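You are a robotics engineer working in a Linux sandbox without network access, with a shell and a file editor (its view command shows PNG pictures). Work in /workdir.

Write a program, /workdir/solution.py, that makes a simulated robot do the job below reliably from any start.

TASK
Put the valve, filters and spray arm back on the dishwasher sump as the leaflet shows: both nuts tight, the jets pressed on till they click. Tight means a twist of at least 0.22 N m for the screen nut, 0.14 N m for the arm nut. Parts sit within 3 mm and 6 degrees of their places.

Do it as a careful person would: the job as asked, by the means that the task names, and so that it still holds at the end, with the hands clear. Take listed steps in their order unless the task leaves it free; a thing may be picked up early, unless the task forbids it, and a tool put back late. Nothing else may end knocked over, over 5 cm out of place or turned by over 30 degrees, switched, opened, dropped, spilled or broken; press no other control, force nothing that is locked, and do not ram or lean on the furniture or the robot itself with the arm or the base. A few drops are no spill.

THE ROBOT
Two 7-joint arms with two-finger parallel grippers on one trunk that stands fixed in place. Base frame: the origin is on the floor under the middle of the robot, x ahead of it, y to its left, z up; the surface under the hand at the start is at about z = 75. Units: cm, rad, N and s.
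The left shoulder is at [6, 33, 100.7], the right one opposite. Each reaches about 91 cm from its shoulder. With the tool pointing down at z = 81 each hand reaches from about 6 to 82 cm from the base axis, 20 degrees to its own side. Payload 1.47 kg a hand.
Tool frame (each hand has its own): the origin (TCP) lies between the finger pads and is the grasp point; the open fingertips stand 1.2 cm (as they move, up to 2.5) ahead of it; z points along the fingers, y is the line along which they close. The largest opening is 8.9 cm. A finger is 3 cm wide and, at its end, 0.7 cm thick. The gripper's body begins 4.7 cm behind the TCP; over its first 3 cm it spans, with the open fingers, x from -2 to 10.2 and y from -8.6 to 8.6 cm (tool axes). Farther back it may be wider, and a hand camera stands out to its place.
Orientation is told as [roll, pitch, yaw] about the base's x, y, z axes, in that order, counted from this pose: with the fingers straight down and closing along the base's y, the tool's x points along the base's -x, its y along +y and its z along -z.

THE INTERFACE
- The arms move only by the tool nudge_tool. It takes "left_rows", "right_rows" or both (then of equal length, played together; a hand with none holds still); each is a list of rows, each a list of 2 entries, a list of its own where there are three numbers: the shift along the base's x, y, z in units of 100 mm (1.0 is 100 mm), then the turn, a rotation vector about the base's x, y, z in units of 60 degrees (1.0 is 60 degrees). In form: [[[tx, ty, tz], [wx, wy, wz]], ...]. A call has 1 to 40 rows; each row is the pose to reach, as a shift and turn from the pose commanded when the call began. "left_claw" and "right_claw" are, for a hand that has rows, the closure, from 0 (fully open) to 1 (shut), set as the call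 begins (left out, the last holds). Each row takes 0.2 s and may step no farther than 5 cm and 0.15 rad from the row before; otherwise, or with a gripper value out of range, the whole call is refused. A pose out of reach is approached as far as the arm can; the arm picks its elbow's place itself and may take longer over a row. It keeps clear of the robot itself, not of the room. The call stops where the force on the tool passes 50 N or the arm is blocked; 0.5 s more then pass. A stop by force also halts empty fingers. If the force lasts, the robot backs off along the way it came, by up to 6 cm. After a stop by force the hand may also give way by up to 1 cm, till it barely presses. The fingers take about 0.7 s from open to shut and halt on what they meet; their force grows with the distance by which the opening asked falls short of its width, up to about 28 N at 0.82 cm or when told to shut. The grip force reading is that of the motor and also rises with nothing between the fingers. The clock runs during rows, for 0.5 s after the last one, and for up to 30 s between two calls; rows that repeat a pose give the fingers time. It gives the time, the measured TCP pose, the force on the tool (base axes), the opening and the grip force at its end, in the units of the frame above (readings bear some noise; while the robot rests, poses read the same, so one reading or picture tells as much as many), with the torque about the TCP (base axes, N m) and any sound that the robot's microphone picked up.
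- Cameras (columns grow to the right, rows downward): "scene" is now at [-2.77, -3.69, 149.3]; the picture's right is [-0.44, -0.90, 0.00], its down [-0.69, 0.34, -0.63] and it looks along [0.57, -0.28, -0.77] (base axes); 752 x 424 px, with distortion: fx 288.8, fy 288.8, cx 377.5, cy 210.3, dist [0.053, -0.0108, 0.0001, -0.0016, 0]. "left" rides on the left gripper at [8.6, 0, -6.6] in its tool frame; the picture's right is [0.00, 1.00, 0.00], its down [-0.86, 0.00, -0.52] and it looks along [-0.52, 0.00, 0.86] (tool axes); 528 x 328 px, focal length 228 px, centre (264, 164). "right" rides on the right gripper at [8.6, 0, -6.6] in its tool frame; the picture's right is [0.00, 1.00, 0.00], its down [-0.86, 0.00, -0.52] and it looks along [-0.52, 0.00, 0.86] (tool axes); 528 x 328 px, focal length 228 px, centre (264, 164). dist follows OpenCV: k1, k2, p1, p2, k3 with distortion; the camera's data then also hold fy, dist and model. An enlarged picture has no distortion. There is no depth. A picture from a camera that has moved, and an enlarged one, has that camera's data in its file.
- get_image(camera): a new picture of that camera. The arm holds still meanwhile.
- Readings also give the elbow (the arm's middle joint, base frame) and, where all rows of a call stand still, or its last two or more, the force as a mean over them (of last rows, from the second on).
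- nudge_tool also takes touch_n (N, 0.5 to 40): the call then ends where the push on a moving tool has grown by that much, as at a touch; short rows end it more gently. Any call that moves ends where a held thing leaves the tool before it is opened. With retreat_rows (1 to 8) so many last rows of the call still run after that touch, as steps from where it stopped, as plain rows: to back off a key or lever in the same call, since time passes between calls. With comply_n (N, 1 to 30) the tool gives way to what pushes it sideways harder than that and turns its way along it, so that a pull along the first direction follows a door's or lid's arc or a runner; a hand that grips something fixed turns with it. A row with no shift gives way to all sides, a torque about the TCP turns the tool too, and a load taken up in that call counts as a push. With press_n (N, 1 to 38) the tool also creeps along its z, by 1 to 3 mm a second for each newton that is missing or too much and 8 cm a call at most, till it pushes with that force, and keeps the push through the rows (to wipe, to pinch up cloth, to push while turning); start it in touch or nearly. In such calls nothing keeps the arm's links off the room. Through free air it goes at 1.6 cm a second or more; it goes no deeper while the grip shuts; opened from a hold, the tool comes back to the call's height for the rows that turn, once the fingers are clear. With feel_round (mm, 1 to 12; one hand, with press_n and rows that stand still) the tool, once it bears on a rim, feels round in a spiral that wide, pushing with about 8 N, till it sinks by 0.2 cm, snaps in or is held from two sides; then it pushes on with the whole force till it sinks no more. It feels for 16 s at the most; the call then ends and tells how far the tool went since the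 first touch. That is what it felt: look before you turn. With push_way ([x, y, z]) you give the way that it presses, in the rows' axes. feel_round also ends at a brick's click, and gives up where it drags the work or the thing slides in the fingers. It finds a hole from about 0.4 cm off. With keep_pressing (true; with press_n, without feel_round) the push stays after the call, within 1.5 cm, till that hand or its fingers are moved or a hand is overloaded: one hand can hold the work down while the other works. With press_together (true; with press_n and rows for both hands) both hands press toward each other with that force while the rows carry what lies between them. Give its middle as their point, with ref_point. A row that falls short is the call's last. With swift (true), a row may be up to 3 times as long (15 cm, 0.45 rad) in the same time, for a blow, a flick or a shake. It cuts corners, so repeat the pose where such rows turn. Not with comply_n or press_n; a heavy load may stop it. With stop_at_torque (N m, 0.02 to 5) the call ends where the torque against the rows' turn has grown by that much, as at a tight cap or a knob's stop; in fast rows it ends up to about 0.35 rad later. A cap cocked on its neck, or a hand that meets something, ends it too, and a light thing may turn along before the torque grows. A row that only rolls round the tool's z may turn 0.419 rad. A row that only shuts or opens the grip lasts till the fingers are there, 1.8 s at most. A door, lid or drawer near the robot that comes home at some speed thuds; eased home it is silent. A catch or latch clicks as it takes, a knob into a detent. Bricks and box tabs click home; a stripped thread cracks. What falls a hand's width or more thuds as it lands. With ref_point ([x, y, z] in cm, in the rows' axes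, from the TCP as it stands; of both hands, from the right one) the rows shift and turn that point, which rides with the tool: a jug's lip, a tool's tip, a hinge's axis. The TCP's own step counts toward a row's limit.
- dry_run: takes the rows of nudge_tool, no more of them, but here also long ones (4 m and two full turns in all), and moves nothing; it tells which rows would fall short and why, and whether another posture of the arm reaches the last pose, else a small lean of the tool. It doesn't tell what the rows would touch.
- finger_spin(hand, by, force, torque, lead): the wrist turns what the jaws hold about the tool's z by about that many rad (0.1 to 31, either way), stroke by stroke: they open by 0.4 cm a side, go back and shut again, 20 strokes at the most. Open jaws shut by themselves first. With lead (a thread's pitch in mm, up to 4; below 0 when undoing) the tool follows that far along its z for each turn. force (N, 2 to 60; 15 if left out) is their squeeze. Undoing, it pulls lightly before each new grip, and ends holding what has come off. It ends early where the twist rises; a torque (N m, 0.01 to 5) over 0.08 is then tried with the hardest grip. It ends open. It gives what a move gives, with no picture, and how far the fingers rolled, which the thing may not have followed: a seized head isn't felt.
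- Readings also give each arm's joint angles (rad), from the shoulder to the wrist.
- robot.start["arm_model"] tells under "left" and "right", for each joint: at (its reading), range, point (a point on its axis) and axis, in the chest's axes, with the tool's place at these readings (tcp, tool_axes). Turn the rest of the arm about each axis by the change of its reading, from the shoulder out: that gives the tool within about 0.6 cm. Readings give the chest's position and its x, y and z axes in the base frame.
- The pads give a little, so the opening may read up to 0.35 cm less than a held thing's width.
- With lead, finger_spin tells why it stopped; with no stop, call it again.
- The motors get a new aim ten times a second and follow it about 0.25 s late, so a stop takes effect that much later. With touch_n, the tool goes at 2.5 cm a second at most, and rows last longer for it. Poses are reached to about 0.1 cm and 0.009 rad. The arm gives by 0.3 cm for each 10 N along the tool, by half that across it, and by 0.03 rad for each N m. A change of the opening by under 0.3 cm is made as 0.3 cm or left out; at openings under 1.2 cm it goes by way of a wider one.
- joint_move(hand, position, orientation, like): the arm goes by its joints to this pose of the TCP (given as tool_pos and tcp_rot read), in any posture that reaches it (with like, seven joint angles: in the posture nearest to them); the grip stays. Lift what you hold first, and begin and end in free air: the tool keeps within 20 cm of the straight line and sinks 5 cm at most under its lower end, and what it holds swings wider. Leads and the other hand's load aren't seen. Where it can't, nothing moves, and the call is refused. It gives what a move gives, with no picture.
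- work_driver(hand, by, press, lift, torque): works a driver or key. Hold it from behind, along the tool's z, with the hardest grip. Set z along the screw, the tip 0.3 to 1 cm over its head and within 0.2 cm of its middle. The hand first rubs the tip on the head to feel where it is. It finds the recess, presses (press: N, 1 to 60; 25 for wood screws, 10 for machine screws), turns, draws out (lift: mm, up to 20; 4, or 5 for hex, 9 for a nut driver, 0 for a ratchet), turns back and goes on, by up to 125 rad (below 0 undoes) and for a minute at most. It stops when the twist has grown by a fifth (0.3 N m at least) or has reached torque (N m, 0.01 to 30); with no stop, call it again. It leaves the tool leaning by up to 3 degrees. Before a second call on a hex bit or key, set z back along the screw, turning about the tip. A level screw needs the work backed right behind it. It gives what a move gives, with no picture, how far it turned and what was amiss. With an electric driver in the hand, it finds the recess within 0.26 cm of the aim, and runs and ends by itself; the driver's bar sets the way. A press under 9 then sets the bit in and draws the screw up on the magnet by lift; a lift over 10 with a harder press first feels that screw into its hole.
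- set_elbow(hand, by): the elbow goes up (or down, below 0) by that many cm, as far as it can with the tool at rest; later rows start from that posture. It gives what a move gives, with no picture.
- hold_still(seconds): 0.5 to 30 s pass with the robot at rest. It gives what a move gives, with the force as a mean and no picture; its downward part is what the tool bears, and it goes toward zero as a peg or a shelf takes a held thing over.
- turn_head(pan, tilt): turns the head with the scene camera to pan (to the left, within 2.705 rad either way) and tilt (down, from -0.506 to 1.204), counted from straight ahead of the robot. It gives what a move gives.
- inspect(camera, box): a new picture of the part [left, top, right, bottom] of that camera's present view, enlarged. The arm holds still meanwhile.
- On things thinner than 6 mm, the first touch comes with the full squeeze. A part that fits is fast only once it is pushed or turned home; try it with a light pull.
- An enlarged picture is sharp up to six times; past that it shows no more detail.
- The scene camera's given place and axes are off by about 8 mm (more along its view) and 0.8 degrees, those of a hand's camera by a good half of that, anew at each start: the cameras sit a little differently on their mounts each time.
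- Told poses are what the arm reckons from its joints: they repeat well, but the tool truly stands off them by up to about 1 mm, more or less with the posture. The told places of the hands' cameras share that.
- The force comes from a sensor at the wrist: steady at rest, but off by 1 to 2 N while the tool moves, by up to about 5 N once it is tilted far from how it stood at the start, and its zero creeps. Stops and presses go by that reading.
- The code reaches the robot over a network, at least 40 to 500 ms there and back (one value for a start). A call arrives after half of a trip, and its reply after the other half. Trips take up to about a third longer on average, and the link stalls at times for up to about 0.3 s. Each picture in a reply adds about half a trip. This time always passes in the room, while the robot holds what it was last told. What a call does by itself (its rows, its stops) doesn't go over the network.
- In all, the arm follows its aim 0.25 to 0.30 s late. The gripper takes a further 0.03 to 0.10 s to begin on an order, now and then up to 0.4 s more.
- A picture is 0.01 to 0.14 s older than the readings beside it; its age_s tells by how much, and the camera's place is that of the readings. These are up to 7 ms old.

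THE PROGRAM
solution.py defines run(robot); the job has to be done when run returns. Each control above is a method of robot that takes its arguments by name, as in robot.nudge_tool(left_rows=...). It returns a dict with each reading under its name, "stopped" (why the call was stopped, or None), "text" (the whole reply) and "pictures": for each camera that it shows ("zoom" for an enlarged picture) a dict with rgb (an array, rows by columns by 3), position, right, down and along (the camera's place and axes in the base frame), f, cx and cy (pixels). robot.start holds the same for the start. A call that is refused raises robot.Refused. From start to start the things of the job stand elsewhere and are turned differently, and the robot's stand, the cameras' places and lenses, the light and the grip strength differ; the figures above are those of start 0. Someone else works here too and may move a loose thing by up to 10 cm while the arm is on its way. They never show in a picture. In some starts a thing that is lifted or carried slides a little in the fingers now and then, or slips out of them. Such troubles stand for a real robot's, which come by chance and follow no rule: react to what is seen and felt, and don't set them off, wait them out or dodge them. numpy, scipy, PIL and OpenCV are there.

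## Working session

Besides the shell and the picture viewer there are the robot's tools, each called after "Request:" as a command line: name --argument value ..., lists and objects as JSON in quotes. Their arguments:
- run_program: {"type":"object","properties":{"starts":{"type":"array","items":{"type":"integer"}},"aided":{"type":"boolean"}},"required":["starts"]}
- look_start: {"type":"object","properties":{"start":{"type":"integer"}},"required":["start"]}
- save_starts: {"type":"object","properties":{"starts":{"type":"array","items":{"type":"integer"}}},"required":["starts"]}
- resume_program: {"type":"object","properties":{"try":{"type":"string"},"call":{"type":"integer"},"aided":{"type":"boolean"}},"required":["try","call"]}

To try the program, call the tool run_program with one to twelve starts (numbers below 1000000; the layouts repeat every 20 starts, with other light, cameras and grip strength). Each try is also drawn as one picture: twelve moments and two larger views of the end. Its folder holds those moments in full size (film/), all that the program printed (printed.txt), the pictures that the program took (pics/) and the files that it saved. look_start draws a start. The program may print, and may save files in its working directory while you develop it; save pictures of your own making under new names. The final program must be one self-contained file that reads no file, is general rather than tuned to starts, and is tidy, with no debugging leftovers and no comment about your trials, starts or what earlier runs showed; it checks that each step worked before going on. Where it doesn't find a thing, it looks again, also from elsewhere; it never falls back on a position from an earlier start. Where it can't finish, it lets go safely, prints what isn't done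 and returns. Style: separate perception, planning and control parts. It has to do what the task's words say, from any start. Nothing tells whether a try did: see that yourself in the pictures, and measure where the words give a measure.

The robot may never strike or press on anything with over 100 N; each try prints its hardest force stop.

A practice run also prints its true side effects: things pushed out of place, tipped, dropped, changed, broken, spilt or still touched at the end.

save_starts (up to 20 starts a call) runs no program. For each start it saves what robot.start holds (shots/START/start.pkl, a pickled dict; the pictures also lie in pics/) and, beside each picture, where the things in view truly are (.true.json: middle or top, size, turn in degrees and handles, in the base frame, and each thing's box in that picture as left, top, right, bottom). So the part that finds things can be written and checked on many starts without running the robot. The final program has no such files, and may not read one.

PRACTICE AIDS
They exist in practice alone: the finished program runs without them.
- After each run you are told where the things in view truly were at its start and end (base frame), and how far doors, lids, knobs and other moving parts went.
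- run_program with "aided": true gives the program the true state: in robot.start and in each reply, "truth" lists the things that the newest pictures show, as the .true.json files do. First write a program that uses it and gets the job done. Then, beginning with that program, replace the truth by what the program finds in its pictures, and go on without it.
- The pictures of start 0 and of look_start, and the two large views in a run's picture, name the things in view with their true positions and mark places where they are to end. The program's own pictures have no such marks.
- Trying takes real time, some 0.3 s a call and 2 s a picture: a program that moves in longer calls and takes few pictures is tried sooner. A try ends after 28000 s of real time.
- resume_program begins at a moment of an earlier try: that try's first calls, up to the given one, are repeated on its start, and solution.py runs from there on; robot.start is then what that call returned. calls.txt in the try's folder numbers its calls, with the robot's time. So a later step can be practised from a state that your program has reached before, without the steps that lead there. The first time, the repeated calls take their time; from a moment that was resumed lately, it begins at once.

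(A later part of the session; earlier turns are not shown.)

View /workdir/runs/002_start1/pics/000_scene.png

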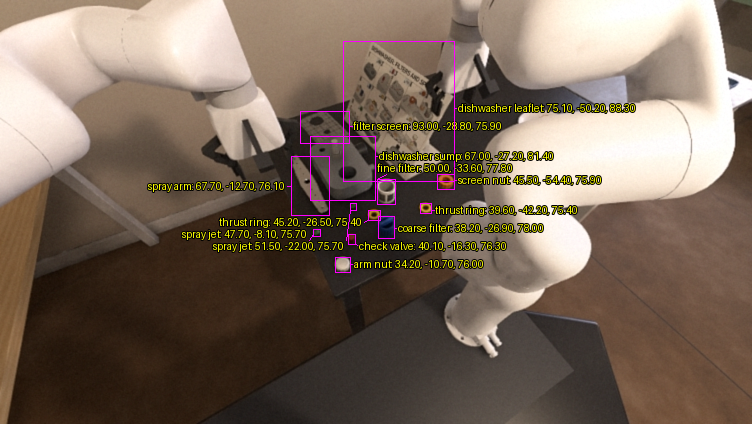

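View /workdir/runs/002_start1/pics/000_right.png

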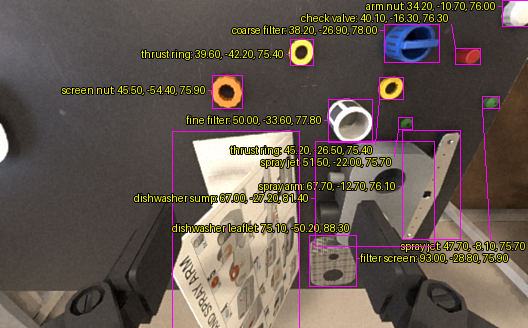

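```bash
cd /workdir && mkdir -p dev && cat > dev/lay.py <<'E'
import json,glob,pickle,numpy as np,cv2
for s in range(20):
    th={}
    for c in ['scene','right','left']:
        for t in json.load(open(f'shots/{s}/pics/000_{c}.true.json'))['things']:
            th[(t['name'],tuple(t['centre']))]=t
    d=pickle.load(open(f'shots/{s}/start.pkl','rb'))
    print('---',s,d['left_tool_pos'],d['right_tool_pos'],d['head pan, tilt'],d['chest position'])
    for k in sorted(th):
        t=th[k]; print('  ',t['name'],t['centre'],t['size'],t['yaw'],t['tilt'],t['foot_top_z'],{a:b for a,b in t.items() if a not in('name','centre','size','yaw','tilt','foot_top_z','box')} or '')
E
python3 dev/lay.py
```

```text
--- 0 [38.96, -3.65, 105.67] [34.42, -40.88, 111.85] [-0.461, 0.887] [-0.01, 0.01, 100.71]
   arm nut [42.2, -35.6, 76.0] [4.0, 4.0, 2.0] 104.0 0 [75.0, 77.0] 
   check valve [48.3, -29.0, 76.3] [2.0, 2.0, 2.6] 135.0 0 [75.0, 77.5] 
   coarse filter [31.4, -31.6, 78.0] [4.8, 4.8, 6.0] -145.0 0 [75.0, 81.0] 
   dishwasher leaflet [58.9, -65.2, 88.3] [42.0, 19.3, 26.5] 179.0 0 [75.0, 101.5] 
   filter screen [94.4, -35.2, 75.9] [22.0, 13.0, 1.9] -24.0 0 [75.0, 76.9] 
   fine filter [45.3, -44.7, 77.8] [5.8, 5.8, 5.6] -165.0 0 [75.0, 80.6] 
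   screen nut [39.9, -27.4, 75.9] [5.0, 5.0, 1.8] -119.0 0 [75.0, 76.8] 
   spray arm [59.7, -20.3, 76.1] [29.0, 5.2, 2.3] -178.0 0 [75.0, 77.3] 
   spray jet [32.3, -50.5, 75.7] [2.0, 2.0, 1.5] -150.0 0 [75.0, 76.5] 
   spray jet [63.8, -49.5, 75.7] [2.0, 2.0, 1.5] 20.0 0 [75.0, 76.5] 
   thrust ring [34.0, -45.8, 75.4] [3.6, 3.6, 0.8] -93.0 0 [75.0, 75.8] 
   thrust ring [40.1, -20.0, 75.4] [3.6, 3.6, 0.8] -177.0 0 [75.0, 75.8] 
--- 1 [46.2, -2.81, 107.89] [44.46, -48.26, 108.23] [-0.497, 0.92] [0.01, 0.01, 100.69]
   arm nut [34.2, -10.7, 76.0] [4.0, 4.0, 2.0] -85.0 0 [75.0, 77.0] 
   check valve [40.1, -16.3, 76.3] [2.0, 2.0, 2.6] 35.0 0 [75.0, 77.5] 
   coarse filter [38.2, -26.9, 78.0] [4.8, 4.8, 6.0] -86.0 0 [75.0, 81.0] 
   dishwasher leaflet [75.1, -50.2, 88.3] [42.0, 19.3, 26.5] -174.0 0 [75.0, 101.5] 
   dishwasher sump [67.0, -27.2, 81.4] [24.0, 19.3, 12.8] -180.0 0 [75.0, 87.8] 
   filter screen [93.0, -28.8, 75.9] [22.0, 13.0, 1.9] 8.0 0 [75.0, 76.9] 
   fine filter [50.0, -33.6, 77.8] [5.8, 5.8, 5.6] -179.0 0 [75.0, 80.6] 
   screen nut [45.5, -54.4, 75.9] [5.0, 5.0, 1.8] 135.0 0 [75.0, 76.8] 
   spray arm [67.7, -12.7, 76.1] [29.0, 5.2, 2.3] -179.0 0 [75.0, 77.3] 
   spray jet [47.7, -8.1, 75.7] [2.0, 2.0, 1.5] 162.0 0 [75.0, 76.5] 
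   spray jet [51.5, -22.0, 75.7] [2.0, 2.0, 1.5] 126.0 0 [75.0, 76.5] 
   thrust ring [39.6, -42.2, 75.4] [3.6, 3.6, 0.8] -122.0 0 [75.0, 75.8] 
   thrust ring [45.2, -26.5, 75.4] [3.6, 3.6, 0.8] 143.0 0 [75.0, 75.8] 
--- 2 [46.24, -2.34, 106.26] [31.44, -40.04, 103.21] [-0.618, 0.866] [-0.01, 0.01, 100.71]
   arm nut [41.3, -26.5, 76.0] [4.0, 4.0, 2.0] 101.0 0 [75.0, 77.0] 
   check valve [41.0, -11.5, 76.3] [2.0, 2.0, 2.6] -171.0 0 [75.0, 77.5] 
   coarse filter [33.7, -37.7, 78.0] [4.8, 4.8, 6.0] 103.0 0 [75.0, 81.0] 
   dishwasher sump [67.0, -32.2, 81.4] [24.0, 19.3, 12.8] -180.0 0 [75.0, 87.8] 
   filter screen [90.7, -34.4, 75.9] [22.0, 13.0, 1.9] -75.0 0 [75.0, 76.9] 
   fine filter [32.4, -16.2, 77.8] [5.8, 5.8, 5.6] 88.0 0 [75.0, 80.6] 
   screen nut [50.2, -36.1, 75.9] [5.0, 5.0, 1.8] 12.0 0 [75.0, 76.8] 
   spray arm [67.0, -17.0, 76.1] [29.0, 5.2, 2.3] 180.0 0 [75.0, 77.3] 
   spray jet [49.3, -15.5, 75.7] [2.0, 2.0, 1.5] 120.0 0 [75.0, 76.5] 
   spray jet [49.7, -23.4, 75.7] [2.0, 2.0, 1.5] -82.0 0 [75.0, 76.5] 
   thrust ring [34.7, -24.5, 75.4] [3.6, 3.6, 0.8] 163.0 0 [75.0, 75.8] 
   thrust ring [43.1, -19.7, 75.4] [3.6, 3.6, 0.8] 138.0 0 [75.0, 75.8] 
--- 3 [38.41, -7.6, 108.12] [39.21, -50.34, 105.5] [-0.691, 0.796] [-0.0, 0.01, 100.71]
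   arm nut [36.5, -21.3, 76.0] [4.0, 4.0, 2.0] -49.0 0 [75.0, 77.0] 
   check valve [42.4, -13.9, 76.3] [2.0, 2.0, 2.6] 37.0 0 [75.0, 77.5] 
   coarse filter [28.2, -35.8, 78.0] [4.8, 4.8, 6.0] 25.0 0 [75.0, 81.0] 
   dishwasher leaflet [71.4, -61.1, 88.3] [42.0, 19.3, 26.5] -175.0 0 [75.0, 101.5] 
   dishwasher sump [62.0, -32.2, 81.4] [24.0, 19.3, 12.8] -180.0 0 [75.0, 87.8] 
   filter screen [87.6, -28.5, 75.9] [22.0, 13.0, 1.9] -5.0 0 [75.0, 76.9] 
   fine filter [43.2, -46.1, 77.8] [5.8, 5.8, 5.6] -159.0 0 [75.0, 80.6] 
   screen nut [42.6, -31.2, 75.9] [5.0, 5.0, 1.8] -33.0 0 [75.0, 76.8] 
   spray arm [62.0, -17.0, 76.1] [29.0, 5.2, 2.3] 180.0 0 [75.0, 77.3] 
   spray jet [34.4, -31.8, 75.7] [2.0, 2.0, 1.5] 62.0 0 [75.0, 76.5] 
   spray jet [39.4, -38.4, 75.7] [2.0, 2.0, 1.5] 112.0 0 [75.0, 76.5] 
   thrust ring [28.2, -28.1, 75.4] [3.6, 3.6, 0.8] -36.0 0 [75.0, 75.8] 
   thrust ring [29.4, -17.3, 75.4] [3.6, 3.6, 0.8] -74.0 0 [75.0, 75.8] 
--- 4 [46.23, -1.64, 105.97] [36.17, -38.8, 108.76] [-0.44, 0.932] [0.02, -0.0, 100.7]
   arm nut [38.2, -19.8, 76.0] [4.0, 4.0, 2.0] -57.0 0 [75.0, 77.0] 
   check valve [31.0, -39.9, 76.3] [2.0, 2.0, 2.6] 35.0 0 [75.0, 77.5] 
   coarse filter [39.1, -30.9, 78.0] [4.8, 4.8, 6.0] 106.0 0 [75.0, 81.0] 
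   dishwasher sump [67.0, -27.2, 81.4] [24.0, 19.3, 12.8] -180.0 0 [75.0, 87.8] 
   filter screen [93.3, -32.1, 75.9] [22.0, 13.0, 1.9] 32.0 0 [75.0, 76.9] 
   fine filter [48.5, -36.9, 77.8] [5.8, 5.8, 5.6] -167.0 0 [75.0, 80.6] 
   screen nut [37.8, -40.2, 75.9] [5.0, 5.0, 1.8] -95.0 0 [75.0, 76.8] 
   spray arm [62.8, -10.7, 76.1] [29.0, 5.2, 2.3] -175.0 0 [75.0, 77.3] 
   spray jet [31.6, -23.3, 75.7] [2.0, 2.0, 1.5] -124.0 0 [75.0, 76.5] 
   spray jet [40.6, -50.8, 75.7] [2.0, 2.0, 1.5] -73.0 0 [75.0, 76.5] 
   thrust ring [31.7, -9.2, 75.4] [3.6, 3.6, 0.8] 165.0 0 [75.0, 75.8] 
   thrust ring [50.7, -23.6, 75.4] [3.6, 3.6, 0.8] 99.0 0 [75.0, 75.8] 
--- 5 [46.25, -1.27, 110.12] [41.06, -51.39, 105.06] [-0.599, 1.009] [0.01, -0.01, 100.7]
   arm nut [50.2, -46.8, 76.0] [4.0, 4.0, 2.0] -95.0 0 [75.0, 77.0] 
   check valve [37.5, -18.4, 76.3] [2.0, 2.0, 2.6] -58.0 0 [75.0, 77.5] 
   coarse filter [33.9, -24.4, 78.0] [4.8, 4.8, 6.0] 159.0 0 [75.0, 81.0] 
   dishwasher leaflet [68.0, -61.9, 88.3] [42.0, 19.3, 26.5] 178.0 0 [75.0, 101.5] 
   dishwasher sump [62.0, -32.2, 81.4] [24.0, 19.3, 12.8] -180.0 0 [75.0, 87.8] 
   filter screen [84.4, -32.8, 75.9] [22.0, 13.0, 1.9] -84.0 0 [75.0, 76.9] 
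   fine filter [44.4, -27.7, 77.8] [5.8, 5.8, 5.6] 112.0 0 [75.0, 80.6] 
   screen nut [38.8, -54.2, 75.9] [5.0, 5.0, 1.8] 24.0 0 [75.0, 76.8] 
   spray arm [66.6, -15.4, 76.1] [29.0, 5.2, 2.3] -177.0 0 [75.0, 77.3] 
   spray jet [39.9, -13.1, 75.7] [2.0, 2.0, 1.5] -92.0 0 [75.0, 76.5] 
   spray jet [45.8, -19.1, 75.7] [2.0, 2.0, 1.5] -43.0 0 [75.0, 76.5] 
   thrust ring [23.2, -10.5, 75.4] [3.6, 3.6, 0.8] -38.0 0 [75.0, 75.8] 
   thrust ring [36.4, -36.2, 75.4] [3.6, 3.6, 0.8] -120.0 0 [75.0, 75.8] 
--- 6 [45.42, -8.76, 103.1] [43.45, -47.1, 102.98] [-0.37, 0.901] [-0.0, 0.01, 100.7]
   arm nut [45.1, -17.6, 76.0] [4.0, 4.0, 2.0] 115.0 0 [75.0, 77.0] 
   check valve [34.9, -13.6, 76.3] [2.0, 2.0, 2.6] 28.0 0 [75.0, 77.5] 
   coarse filter [34.0, -41.8, 78.0] [4.8, 4.8, 6.0] 157.0 0 [75.0, 81.0] 
   dishwasher leaflet [70.1, -58.5, 88.3] [42.0, 19.3, 26.5] -177.0 0 [75.0, 101.5] 
   dishwasher sump [67.0, -27.2, 81.4] [24.0, 19.3, 12.8] -180.0 0 [75.0, 87.8] 
   filter screen [92.9, -32.8, 75.9] [22.0, 13.0, 1.9] -79.0 0 [75.0, 76.9] 
   fine filter [49.1, -34.2, 77.8] [5.8, 5.8, 5.6] -172.0 0 [75.0, 80.6] 
   screen nut [43.4, -25.4, 75.9] [5.0, 5.0, 1.8] 26.0 0 [75.0, 76.8] 
   spray arm [65.2, -11.9, 76.1] [29.0, 5.2, 2.3] 180.0 0 [75.0, 77.3] 
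   spray jet [45.7, -48.7, 75.7] [2.0, 2.0, 1.5] 111.0 0 [75.0, 76.5] 
   spray jet [83.1, -7.4, 75.7] [2.0, 2.0, 1.5] -163.0 0 [75.0, 76.5] 
   thrust ring [32.9, -26.0, 75.4] [3.6, 3.6, 0.8] -49.0 0 [75.0, 75.8] 
   thrust ring [50.1, -27.4, 75.4] [3.6, 3.6, 0.8] -1.0 0 [75.0, 75.8] 
--- 7 [38.79, -5.57, 108.86] [38.64, -54.1, 104.43] [-0.525, 0.963] [-0.01, -0.0, 100.68]
   arm nut [34.1, -16.2, 76.0] [4.0, 4.0, 2.0] 85.0 0 [75.0, 77.0] 
   check valve [41.8, -15.5, 76.3] [2.0, 2.0, 2.6] 119.0 0 [75.0, 77.5] 
   coarse filter [26.5, -39.9, 78.0] [4.8, 4.8, 6.0] 107.0 0 [75.0, 81.0] 
   dishwasher leaflet [73.9, -61.7, 88.3] [42.0, 19.3, 26.5] -159.0 0 [75.0, 101.5] 
   dishwasher sump [62.0, -32.2, 81.4] [24.0, 19.3, 12.8] -180.0 0 [75.0, 87.8] 
   filter screen [85.8, -31.8, 75.9] [22.0, 13.0, 1.9] 96.0 0 [75.0, 76.9] 
   fine filter [40.7, -49.2, 77.8] [5.8, 5.8, 5.6] 15.0 0 [75.0, 80.6] 
   screen nut [42.8, -35.6, 75.9] [5.0, 5.0, 1.8] 22.0 0 [75.0, 76.8] 
   spray arm [61.1, -17.8, 76.1] [29.0, 5.2, 2.3] -179.0 0 [75.0, 77.3] 
   spray jet [31.5, -21.4, 75.7] [2.0, 2.0, 1.5] 36.0 0 [75.0, 76.5] 
   spray jet [35.6, -42.8, 75.7] [2.0, 2.0, 1.5] -76.0 0 [75.0, 76.5] 
   thrust ring [27.0, -15.8, 75.4] [3.6, 3.6, 0.8] 160.0 0 [75.0, 75.8] 
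   thrust ring [33.9, -27.1, 75.4] [3.6, 3.6, 0.8] 93.0 0 [75.0, 75.8] 
--- 8 [39.07, -2.7, 106.69] [37.19, -39.06, 111.18] [-0.668, 0.913] [0.01, -0.01, 100.7]
   arm nut [28.8, -32.1, 76.0] [4.0, 4.0, 2.0] -167.0 0 [75.0, 77.0] 
   check valve [39.8, -26.0, 76.3] [2.0, 2.0, 2.6] -10.0 0 [75.0, 77.5] 
   coarse filter [43.6, -35.7, 78.0] [4.8, 4.8, 6.0] 110.0 0 [75.0, 81.0] 
   dishwasher leaflet [63.1, -61.0, 88.3] [42.0, 19.3, 26.5] 166.0 0 [75.0, 101.5] 
   dishwasher sump [62.0, -32.2, 81.4] [24.0, 19.3, 12.8] -180.0 0 [75.0, 87.8] 
   filter screen [88.5, -33.3, 75.9] [22.0, 13.0, 1.9] 35.0 0 [75.0, 76.9] 
   fine filter [35.2, -51.2, 77.8] [5.8, 5.8, 5.6] 75.0 0 [75.0, 80.6] 
   screen nut [30.7, -23.4, 75.9] [5.0, 5.0, 1.8] 180.0 0 [75.0, 76.8] 
   spray arm [60.7, -16.6, 76.1] [29.0, 5.2, 2.3] 176.0 0 [75.0, 77.3] 
   spray jet [36.2, -34.2, 75.7] [2.0, 2.0, 1.5] -97.0 0 [75.0, 76.5] 
   spray jet [36.8, -42.3, 75.7] [2.0, 2.0, 1.5] 49.0 0 [75.0, 76.5] 
   thrust ring [25.7, -16.6, 75.4] [3.6, 3.6, 0.8] 99.0 0 [75.0, 75.8] 
   thrust ring [37.6, -18.5, 75.4] [3.6, 3.6, 0.8] -108.0 0 [75.0, 75.8] 
--- 9 [45.53, -8.23, 101.6] [38.96, -50.89, 111.31] [-0.442, 0.888] [-0.0, -0.01, 100.69]
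   arm nut [35.7, -44.5, 76.0] [4.0, 4.0, 2.0] 109.0 0 [75.0, 77.0] 
   check valve [41.8, -10.9, 76.3] [2.0, 2.0, 2.6] 41.0 0 [75.0, 77.5] 
   coarse filter [46.0, -56.1, 78.0] [4.8, 4.8, 6.0] 140.0 0 [75.0, 81.0] 
   dishwasher sump [67.0, -27.2, 81.4] [24.0, 19.3, 12.8] -180.0 0 [75.0, 87.8] 
   filter screen [91.7, -28.2, 75.9] [22.0, 13.0, 1.9] -87.0 0 [75.0, 76.9] 
   fine filter [50.0, -36.3, 77.8] [5.8, 5.8, 5.6] 168.0 0 [75.0, 80.6] 
   screen nut [36.5, -22.0, 75.9] [5.0, 5.0, 1.8] -133.0 0 [75.0, 76.8] 
   spray arm [67.4, -10.1, 76.1] [29.0, 5.2, 2.3] 177.0 0 [75.0, 77.3] 
   spray jet [37.6, -9.8, 75.7] [2.0, 2.0, 1.5] -4.0 0 [75.0, 76.5] 
   spray jet [40.6, -15.6, 75.7] [2.0, 2.0, 1.5] -165.0 0 [75.0, 76.5] 
   thrust ring [46.5, -19.5, 75.4] [3.6, 3.6, 0.8] 35.0 0 [75.0, 75.8] 
   thrust ring [49.5, -27.0, 75.4] [3.6, 3.6, 0.8] -167.0 0 [75.0, 75.8] 
--- 10 [38.7, -5.96, 109.56] [36.59, -52.6, 111.73] [-0.553, 0.906] [-0.01, 0.0, 100.69]
   arm nut [32.0, -49.1, 76.0] [4.0, 4.0, 2.0] 102.0 0 [75.0, 77.0] 
   check valve [46.6, -42.7, 76.3] [2.0, 2.0, 2.6] 119.0 0 [75.0, 77.5] 
   coarse filter [43.9, -33.1, 78.0] [4.8, 4.8, 6.0] 25.0 0 [75.0, 81.0] 
   dishwasher leaflet [62.6, -66.6, 88.3] [42.0, 19.3, 26.5] -176.0 0 [75.0, 101.5] 
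   filter screen [88.8, -38.3, 75.9] [22.0, 13.0, 1.9] 73.0 0 [75.0, 76.9] 
   fine filter [35.6, -59.9, 77.8] [5.8, 5.8, 5.6] 156.0 0 [75.0, 80.6] 
   screen nut [33.8, -34.7, 75.9] [5.0, 5.0, 1.8] 101.0 0 [75.0, 76.8] 
   spray arm [60.2, -21.4, 76.1] [29.0, 5.2, 2.3] -178.0 0 [75.0, 77.3] 
   spray jet [33.6, -40.3, 75.7] [2.0, 2.0, 1.5] 87.0 0 [75.0, 76.5] 
   spray jet [40.3, -42.3, 75.7] [2.0, 2.0, 1.5] 128.0 0 [75.0, 76.5] 
   thrust ring [32.0, -22.6, 75.4] [3.6, 3.6, 0.8] 134.0 0 [75.0, 75.8] 
   thrust ring [39.6, -26.3, 75.4] [3.6, 3.6, 0.8] 170.0 0 [75.0, 75.8] 
--- 11 [46.13, -3.6, 99.51] [34.08, -36.26, 110.95] [-0.476, 0.925] [-0.0, -0.01, 100.69]
   arm nut [29.6, -25.4, 76.0] [4.0, 4.0, 2.0] -178.0 0 [75.0, 77.0] 
   check valve [34.7, -10.0, 76.3] [2.0, 2.0, 2.6] -178.0 0 [75.0, 77.5] 
   coarse filter [35.8, -30.2, 78.0] [4.8, 4.8, 6.0] 2.0 0 [75.0, 81.0] 
   dishwasher sump [67.0, -27.2, 81.4] [24.0, 19.3, 12.8] -180.0 0 [75.0, 87.8] 
   filter screen [94.1, -24.2, 75.9] [22.0, 13.0, 1.9] -21.0 0 [75.0, 76.9] 
   fine filter [48.9, -40.4, 77.8] [5.8, 5.8, 5.6] 176.0 0 [75.0, 80.6] 
   screen nut [33.0, -47.4, 75.9] [5.0, 5.0, 1.8] -175.0 0 [75.0, 76.8] 
   spray arm [64.3, -11.5, 76.1] [29.0, 5.2, 2.3] 176.0 0 [75.0, 77.3] 
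   spray jet [51.7, -25.0, 75.7] [2.0, 2.0, 1.5] -177.0 0 [75.0, 76.5] 
   spray jet [57.6, -41.6, 75.7] [2.0, 2.0, 1.5] -4.0 0 [75.0, 76.5] 
   thrust ring [39.7, -16.6, 75.4] [3.6, 3.6, 0.8] 21.0 0 [75.0, 75.8] 
   thrust ring [43.0, -22.8, 75.4] [3.6, 3.6, 0.8] 103.0 0 [75.0, 75.8] 
--- 12 [39.02, -3.43, 107.02] [33.71, -35.8, 112.02] [-0.443, 0.916] [0.02, -0.01, 100.71]
   arm nut [37.8, -27.4, 76.0] [4.0, 4.0, 2.0] -5.0 0 [75.0, 77.0] 
   check valve [50.4, -27.0, 76.3] [2.0, 2.0, 2.6] -96.0 0 [75.0, 77.5] 
   coarse filter [40.9, -45.3, 78.0] [4.8, 4.8, 6.0] 73.0 0 [75.0, 81.0] 
   filter screen [93.3, -28.1, 75.9] [22.0, 13.0, 1.9] 76.0 0 [75.0, 76.9] 
   fine filter [41.7, -16.7, 77.8] [5.8, 5.8, 5.6] -74.0 0 [75.0, 80.6] 
   screen nut [45.6, -33.2, 75.9] [5.0, 5.0, 1.8] -151.0 0 [75.0, 76.8] 
   spray arm [66.3, -12.3, 76.1] [29.0, 5.2, 2.3] 177.0 0 [75.0, 77.3] 
   spray jet [36.6, -35.7, 75.7] [2.0, 2.0, 1.5] 133.0 0 [75.0, 76.5] 
   spray jet [51.9, -21.5, 75.7] [2.0, 2.0, 1.5] -34.0 0 [75.0, 76.5] 
   thrust ring [31.7, -24.8, 75.4] [3.6, 3.6, 0.8] -90.0 0 [75.0, 75.8] 
   thrust ring [33.1, -15.1, 75.4] [3.6, 3.6, 0.8] 162.0 0 [75.0, 75.8] 
--- 13 [46.26, -1.15, 109.21] [38.62, -48.51, 112.02] [-0.513, 0.897] [0.01, -0.01, 100.7]
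   arm nut [36.0, -47.3, 76.0] [4.0, 4.0, 2.0] 46.0 0 [75.0, 77.0] 
   check valve [32.9, -20.7, 76.3] [2.0, 2.0, 2.6] 82.0 0 [75.0, 77.5] 
   coarse filter [41.4, -17.0, 78.0] [4.8, 4.8, 6.0] 37.0 0 [75.0, 81.0] 
   dishwasher leaflet [70.7, -57.4, 88.3] [42.0, 19.3, 26.5] 177.0 0 [75.0, 101.5] 
   dishwasher sump [67.0, -27.2, 81.4] [24.0, 19.3, 12.8] -180.0 0 [75.0, 87.8] 
   filter screen [90.8, -26.3, 75.9] [22.0, 13.0, 1.9] -84.0 0 [75.0, 76.9] 
   fine filter [49.8, -37.5, 77.8] [5.8, 5.8, 5.6] 173.0 0 [75.0, 80.6] 
   screen nut [39.6, -26.1, 75.9] [5.0, 5.0, 1.8] -150.0 0 [75.0, 76.8] 
   spray arm [66.5, -10.8, 76.1] [29.0, 5.2, 2.3] 178.0 0 [75.0, 77.3] 
   spray jet [40.5, -36.0, 75.7] [2.0, 2.0, 1.5] 73.0 0 [75.0, 76.5] 
   spray jet [50.4, -21.0, 75.7] [2.0, 2.0, 1.5] 97.0 0 [75.0, 76.5] 
   thrust ring [42.0, -9.0, 75.4] [3.6, 3.6, 0.8] 117.0 0 [75.0, 75.8] 
   thrust ring [49.1, -30.2, 75.4] [3.6, 3.6, 0.8] -10.0 0 [75.0, 75.8] 
--- 14 [39.06, -2.82, 105.21] [43.68, -46.87, 105.16] [-0.599, 0.876] [-0.0, 0.0, 100.71]
   arm nut [48.8, -24.0, 76.0] [4.0, 4.0, 2.0] 78.0 0 [75.0, 77.0] 
   check valve [41.5, -26.4, 76.3] [2.0, 2.0, 2.6] -139.0 0 [75.0, 77.5] 
   coarse filter [38.8, -45.4, 78.0] [4.8, 4.8, 6.0] -24.0 0 [75.0, 81.0] 
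   dishwasher leaflet [65.1, -59.6, 88.3] [42.0, 19.3, 26.5] 179.0 0 [75.0, 101.5] 
   dishwasher sump [67.0, -37.2, 81.4] [24.0, 19.3, 12.8] -180.0 0 [75.0, 87.8] 
   filter screen [93.4, -30.8, 75.9] [22.0, 13.0, 1.9] -86.0 0 [75.0, 76.9] 
   fine filter [35.3, -56.2, 77.8] [5.8, 5.8, 5.6] 20.0 0 [75.0, 80.6] 
   screen nut [44.1, -38.0, 75.9] [5.0, 5.0, 1.8] 176.0 0 [75.0, 76.8] 
   spray arm [68.4, -22.0, 76.1] [29.0, 5.2, 2.3] 177.0 0 [75.0, 77.3] 
   spray jet [38.0, -38.4, 75.7] [2.0, 2.0, 1.5] 96.0 0 [75.0, 76.5] 
   spray jet [38.3, -30.9, 75.7] [2.0, 2.0, 1.5] 64.0 0 [75.0, 76.5] 
   thrust ring [32.3, -31.7, 75.4] [3.6, 3.6, 0.8] -119.0 0 [75.0, 75.8] 
   thrust ring [40.9, -19.5, 75.4] [3.6, 3.6, 0.8] 149.0 0 [75.0, 75.8] 
--- 15 [39.17, -1.63, 111.2] [37.27, -39.27, 107.45] [-0.56, 0.897] [0.0, -0.01, 100.71]
   arm nut [36.9, -29.4, 76.0] [4.0, 4.0, 2.0] 99.0 0 [75.0, 77.0] 
   check valve [30.0, -43.9, 76.3] [2.0, 2.0, 2.6] -52.0 0 [75.0, 77.5] 
   coarse filter [36.2, -40.8, 78.0] [4.8, 4.8, 6.0] 106.0 0 [75.0, 81.0] 
   dishwasher sump [62.0, -37.2, 81.4] [24.0, 19.3, 12.8] -180.0 0 [75.0, 87.8] 
   filter screen [87.0, -35.8, 75.9] [22.0, 13.0, 1.9] 105.0 0 [75.0, 76.9] 
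   fine filter [40.6, -49.0, 77.8] [5.8, 5.8, 5.6] 172.0 0 [75.0, 80.6] 
   screen nut [33.8, -60.5, 75.9] [5.0, 5.0, 1.8] 142.0 0 [75.0, 76.8] 
   spray arm [59.8, -21.0, 76.1] [29.0, 5.2, 2.3] 179.0 0 [75.0, 77.3] 
   spray jet [35.0, -24.3, 75.7] [2.0, 2.0, 1.5] 178.0 0 [75.0, 76.5] 
   spray jet [45.5, -40.6, 75.7] [2.0, 2.0, 1.5] -37.0 0 [75.0, 76.5] 
   thrust ring [26.7, -37.1, 75.4] [3.6, 3.6, 0.8] -124.0 0 [75.0, 75.8] 
   thrust ring [31.1, -29.5, 75.4] [3.6, 3.6, 0.8] -92.0 0 [75.0, 75.8] 
--- 16 [46.29, -2.2, 107.96] [35.94, -49.6, 112.54] [-0.297, 0.937] [0.02, 0.0, 100.7]
   arm nut [36.5, -28.7, 76.0] [4.0, 4.0, 2.0] -41.0 0 [75.0, 77.0] 
   check valve [43.1, -11.0, 76.3] [2.0, 2.0, 2.6] 99.0 0 [75.0, 77.5] 
   coarse filter [53.1, -40.8, 78.0] [4.8, 4.8, 6.0] 2.0 0 [75.0, 81.0] 
   dishwasher leaflet [65.8, -58.3, 88.3] [42.0, 19.3, 26.5] 175.0 0 [75.0, 101.5] 
   dishwasher sump [67.0, -27.2, 81.4] [24.0, 19.3, 12.8] -180.0 0 [75.0, 87.8] 
   filter screen [93.0, -30.5, 75.9] [22.0, 13.0, 1.9] -66.0 0 [75.0, 76.9] 
   fine filter [49.9, -33.2, 77.8] [5.8, 5.8, 5.6] 166.0 0 [75.0, 80.6] 
   screen nut [44.8, -24.6, 75.9] [5.0, 5.0, 1.8] 29.0 0 [75.0, 76.8] 
   spray arm [69.4, -11.3, 76.1] [29.0, 5.2, 2.3] 178.0 0 [75.0, 77.3] 
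   spray jet [28.6, -25.1, 75.7] [2.0, 2.0, 1.5] -63.0 0 [75.0, 76.5] 
   spray jet [38.1, -35.5, 75.7] [2.0, 2.0, 1.5] 169.0 0 [75.0, 76.5] 
   thrust ring [30.1, -10.0, 75.4] [3.6, 3.6, 0.8] -151.0 0 [75.0, 75.8] 
   thrust ring [48.7, -11.4, 75.4] [3.6, 3.6, 0.8] 127.0 0 [75.0, 75.8] 
--- 17 [46.24, -1.21, 105.51] [43.18, -47.31, 103.92] [-0.403, 0.92] [0.0, 0.02, 100.68]
   arm nut [36.6, -40.7, 76.0] [4.0, 4.0, 2.0] -121.0 0 [75.0, 77.0] 
   check valve [34.1, -12.2, 76.3] [2.0, 2.0, 2.6] -56.0 0 [75.0, 77.5] 
   coarse filter [36.7, -19.7, 78.0] [4.8, 4.8, 6.0] 32.0 0 [75.0, 81.0] 
   dishwasher leaflet [70.9, -56.6, 88.3] [42.0, 19.3, 26.5] -180.0 0 [75.0, 101.5] 
   dishwasher sump [67.0, -27.2, 81.4] [24.0, 19.3, 12.8] -180.0 0 [75.0, 87.8] 
   filter screen [91.7, -23.1, 75.9] [22.0, 13.0, 1.9] 77.0 0 [75.0, 76.9] 
   fine filter [59.6, -41.3, 77.8] [5.8, 5.8, 5.6] -93.0 0 [75.0, 80.6] 
   screen nut [44.1, -49.9, 75.9] [5.0, 5.0, 1.8] 131.0 0 [75.0, 76.8] 
   spray arm [65.6, -11.2, 76.1] [29.0, 5.2, 2.3] 173.0 0 [75.0, 77.3] 
   spray jet [30.9, -7.4, 75.7] [2.0, 2.0, 1.5] -62.0 0 [75.0, 76.5] 
   spray jet [40.2, -10.1, 75.7] [2.0, 2.0, 1.5] -75.0 0 [75.0, 76.5] 
   thrust ring [44.8, -15.1, 75.4] [3.6, 3.6, 0.8] -74.0 0 [75.0, 75.8] 
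   thrust ring [46.4, -35.4, 75.4] [3.6, 3.6, 0.8] -158.0 0 [75.0, 75.8] 
--- 18 [45.79, -6.78, 102.17] [35.62, -49.96, 103.81] [-0.576, 0.99] [-0.01, -0.01, 100.7]
   arm nut [36.4, -11.7, 76.0] [4.0, 4.0, 2.0] 138.0 0 [75.0, 77.0] 
   check valve [28.0, -19.9, 76.3] [2.0, 2.0, 2.6] -82.0 0 [75.0, 77.5] 
   coarse filter [29.4, -30.4, 78.0] [4.8, 4.8, 6.0] 169.0 0 [75.0, 81.0] 
   dishwasher leaflet [72.4, -61.5, 88.3] [42.0, 19.3, 26.5] 170.0 0 [75.0, 101.5] 
   dishwasher sump [62.0, -32.2, 81.4] [24.0, 19.3, 12.8] -180.0 0 [75.0, 87.8] 
   filter screen [87.7, -31.2, 75.9] [22.0, 13.0, 1.9] 97.0 0 [75.0, 76.9] 
   fine filter [42.0, -56.9, 77.8] [5.8, 5.8, 5.6] 78.0 0 [75.0, 80.6] 
   screen nut [40.6, -39.2, 75.9] [5.0, 5.0, 1.8] 130.0 0 [75.0, 76.8] 
   spray arm [63.2, -15.9, 76.1] [29.0, 5.2, 2.3] 5.0 0 [75.0, 77.3] 
   spray jet [40.1, -27.4, 75.7] [2.0, 2.0, 1.5] -88.0 0 [75.0, 76.5] 
   spray jet [42.1, -20.1, 75.7] [2.0, 2.0, 1.5] 157.0 0 [75.0, 76.5] 
   thrust ring [27.1, -14.2, 75.4] [3.6, 3.6, 0.8] 45.0 0 [75.0, 75.8] 
   thrust ring [28.4, -44.5, 75.4] [3.6, 3.6, 0.8] -145.0 0 [75.0, 75.8] 
--- 19 [46.28, -0.59, 102.58] [40.32, -44.66, 112.2] [-0.595, 0.99] [-0.0, -0.02, 100.7]
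   arm nut [35.6, -35.9, 76.0] [4.0, 4.0, 2.0] -168.0 0 [75.0, 77.0] 
   check valve [25.7, -14.6, 76.3] [2.0, 2.0, 2.6] 28.0 0 [75.0, 77.5] 
   coarse filter [27.1, -36.5, 78.0] [4.8, 4.8, 6.0] 40.0 0 [75.0, 81.0] 
   dishwasher leaflet [69.7, -61.7, 88.3] [42.0, 19.3, 26.5] -161.0 0 [75.0, 101.5] 
   dishwasher sump [62.0, -32.2, 81.4] [24.0, 19.3, 12.8] -180.0 0 [75.0, 87.8] 
   filter screen [87.7, -26.4, 75.9] [22.0, 13.0, 1.9] -87.0 0 [75.0, 76.9] 
   fine filter [33.6, -47.7, 77.8] [5.8, 5.8, 5.6] -149.0 0 [75.0, 80.6] 
   screen nut [43.3, -39.3, 75.9] [5.0, 5.0, 1.8] 6.0 0 [75.0, 76.8] 
   spray arm [63.7, -15.0, 76.1] [29.0, 5.2, 2.3] 178.0 0 [75.0, 77.3] 
   spray jet [27.5, -20.8, 75.7] [2.0, 2.0, 1.5] -179.0 0 [75.0, 76.5] 
   spray jet [47.0, -21.4, 75.7] [2.0, 2.0, 1.5] 21.0 0 [75.0, 76.5] 
   thrust ring [37.9, -22.9, 75.4] [3.6, 3.6, 0.8] -124.0 0 [75.0, 75.8] 
   thrust ring [42.3, -15.4, 75.4] [3.6, 3.6, 0.8] 99.0 0 [75.0, 75.8] 
```

```bash
cd /workdir && cat > dev/mont.py <<'E'
import pickle,numpy as np,cv2
for part in range(2):
    ims=[]
    for s in range(part*10,part*10+10):
        d=pickle.load(open(f'shots/{s}/start.pkl','rb'))
        im=d['pictures']['right']['rgb'][:,:,::-1].copy()
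        cv2.putText(im,str(s),(5,25),0,0.9,(0,255,255),2)
        ims.append(im)
    ims+= [np.zeros_like(ims[0])]*2
    cv2.imwrite(f'pics/m_right{part}.png',np.vstack([np.hstack(ims[i:i+3]) for i in range(0,12,3)]))
    ims=[]
    for s in range(part*10,part*10+10):
        d=pickle.load(open(f'shots/{s}/start.pkl','rb'))
        im=d['pictures']['scene']['rgb'][:,120:640,::-1].copy()
        cv2.putText(im,str(s),(5,25),0,0.9,(0,255,255),2)
        ims.append(im)
    ims+= [np.zeros_like(ims[0])]*2
    cv2.imwrite(f'pics/m_scene{part}.png',np.vstack([np.hstack(ims[i:i+4]) for i in range(0,12,4)]))
E
python3 dev/mont.py
```

```text
(no output)
```

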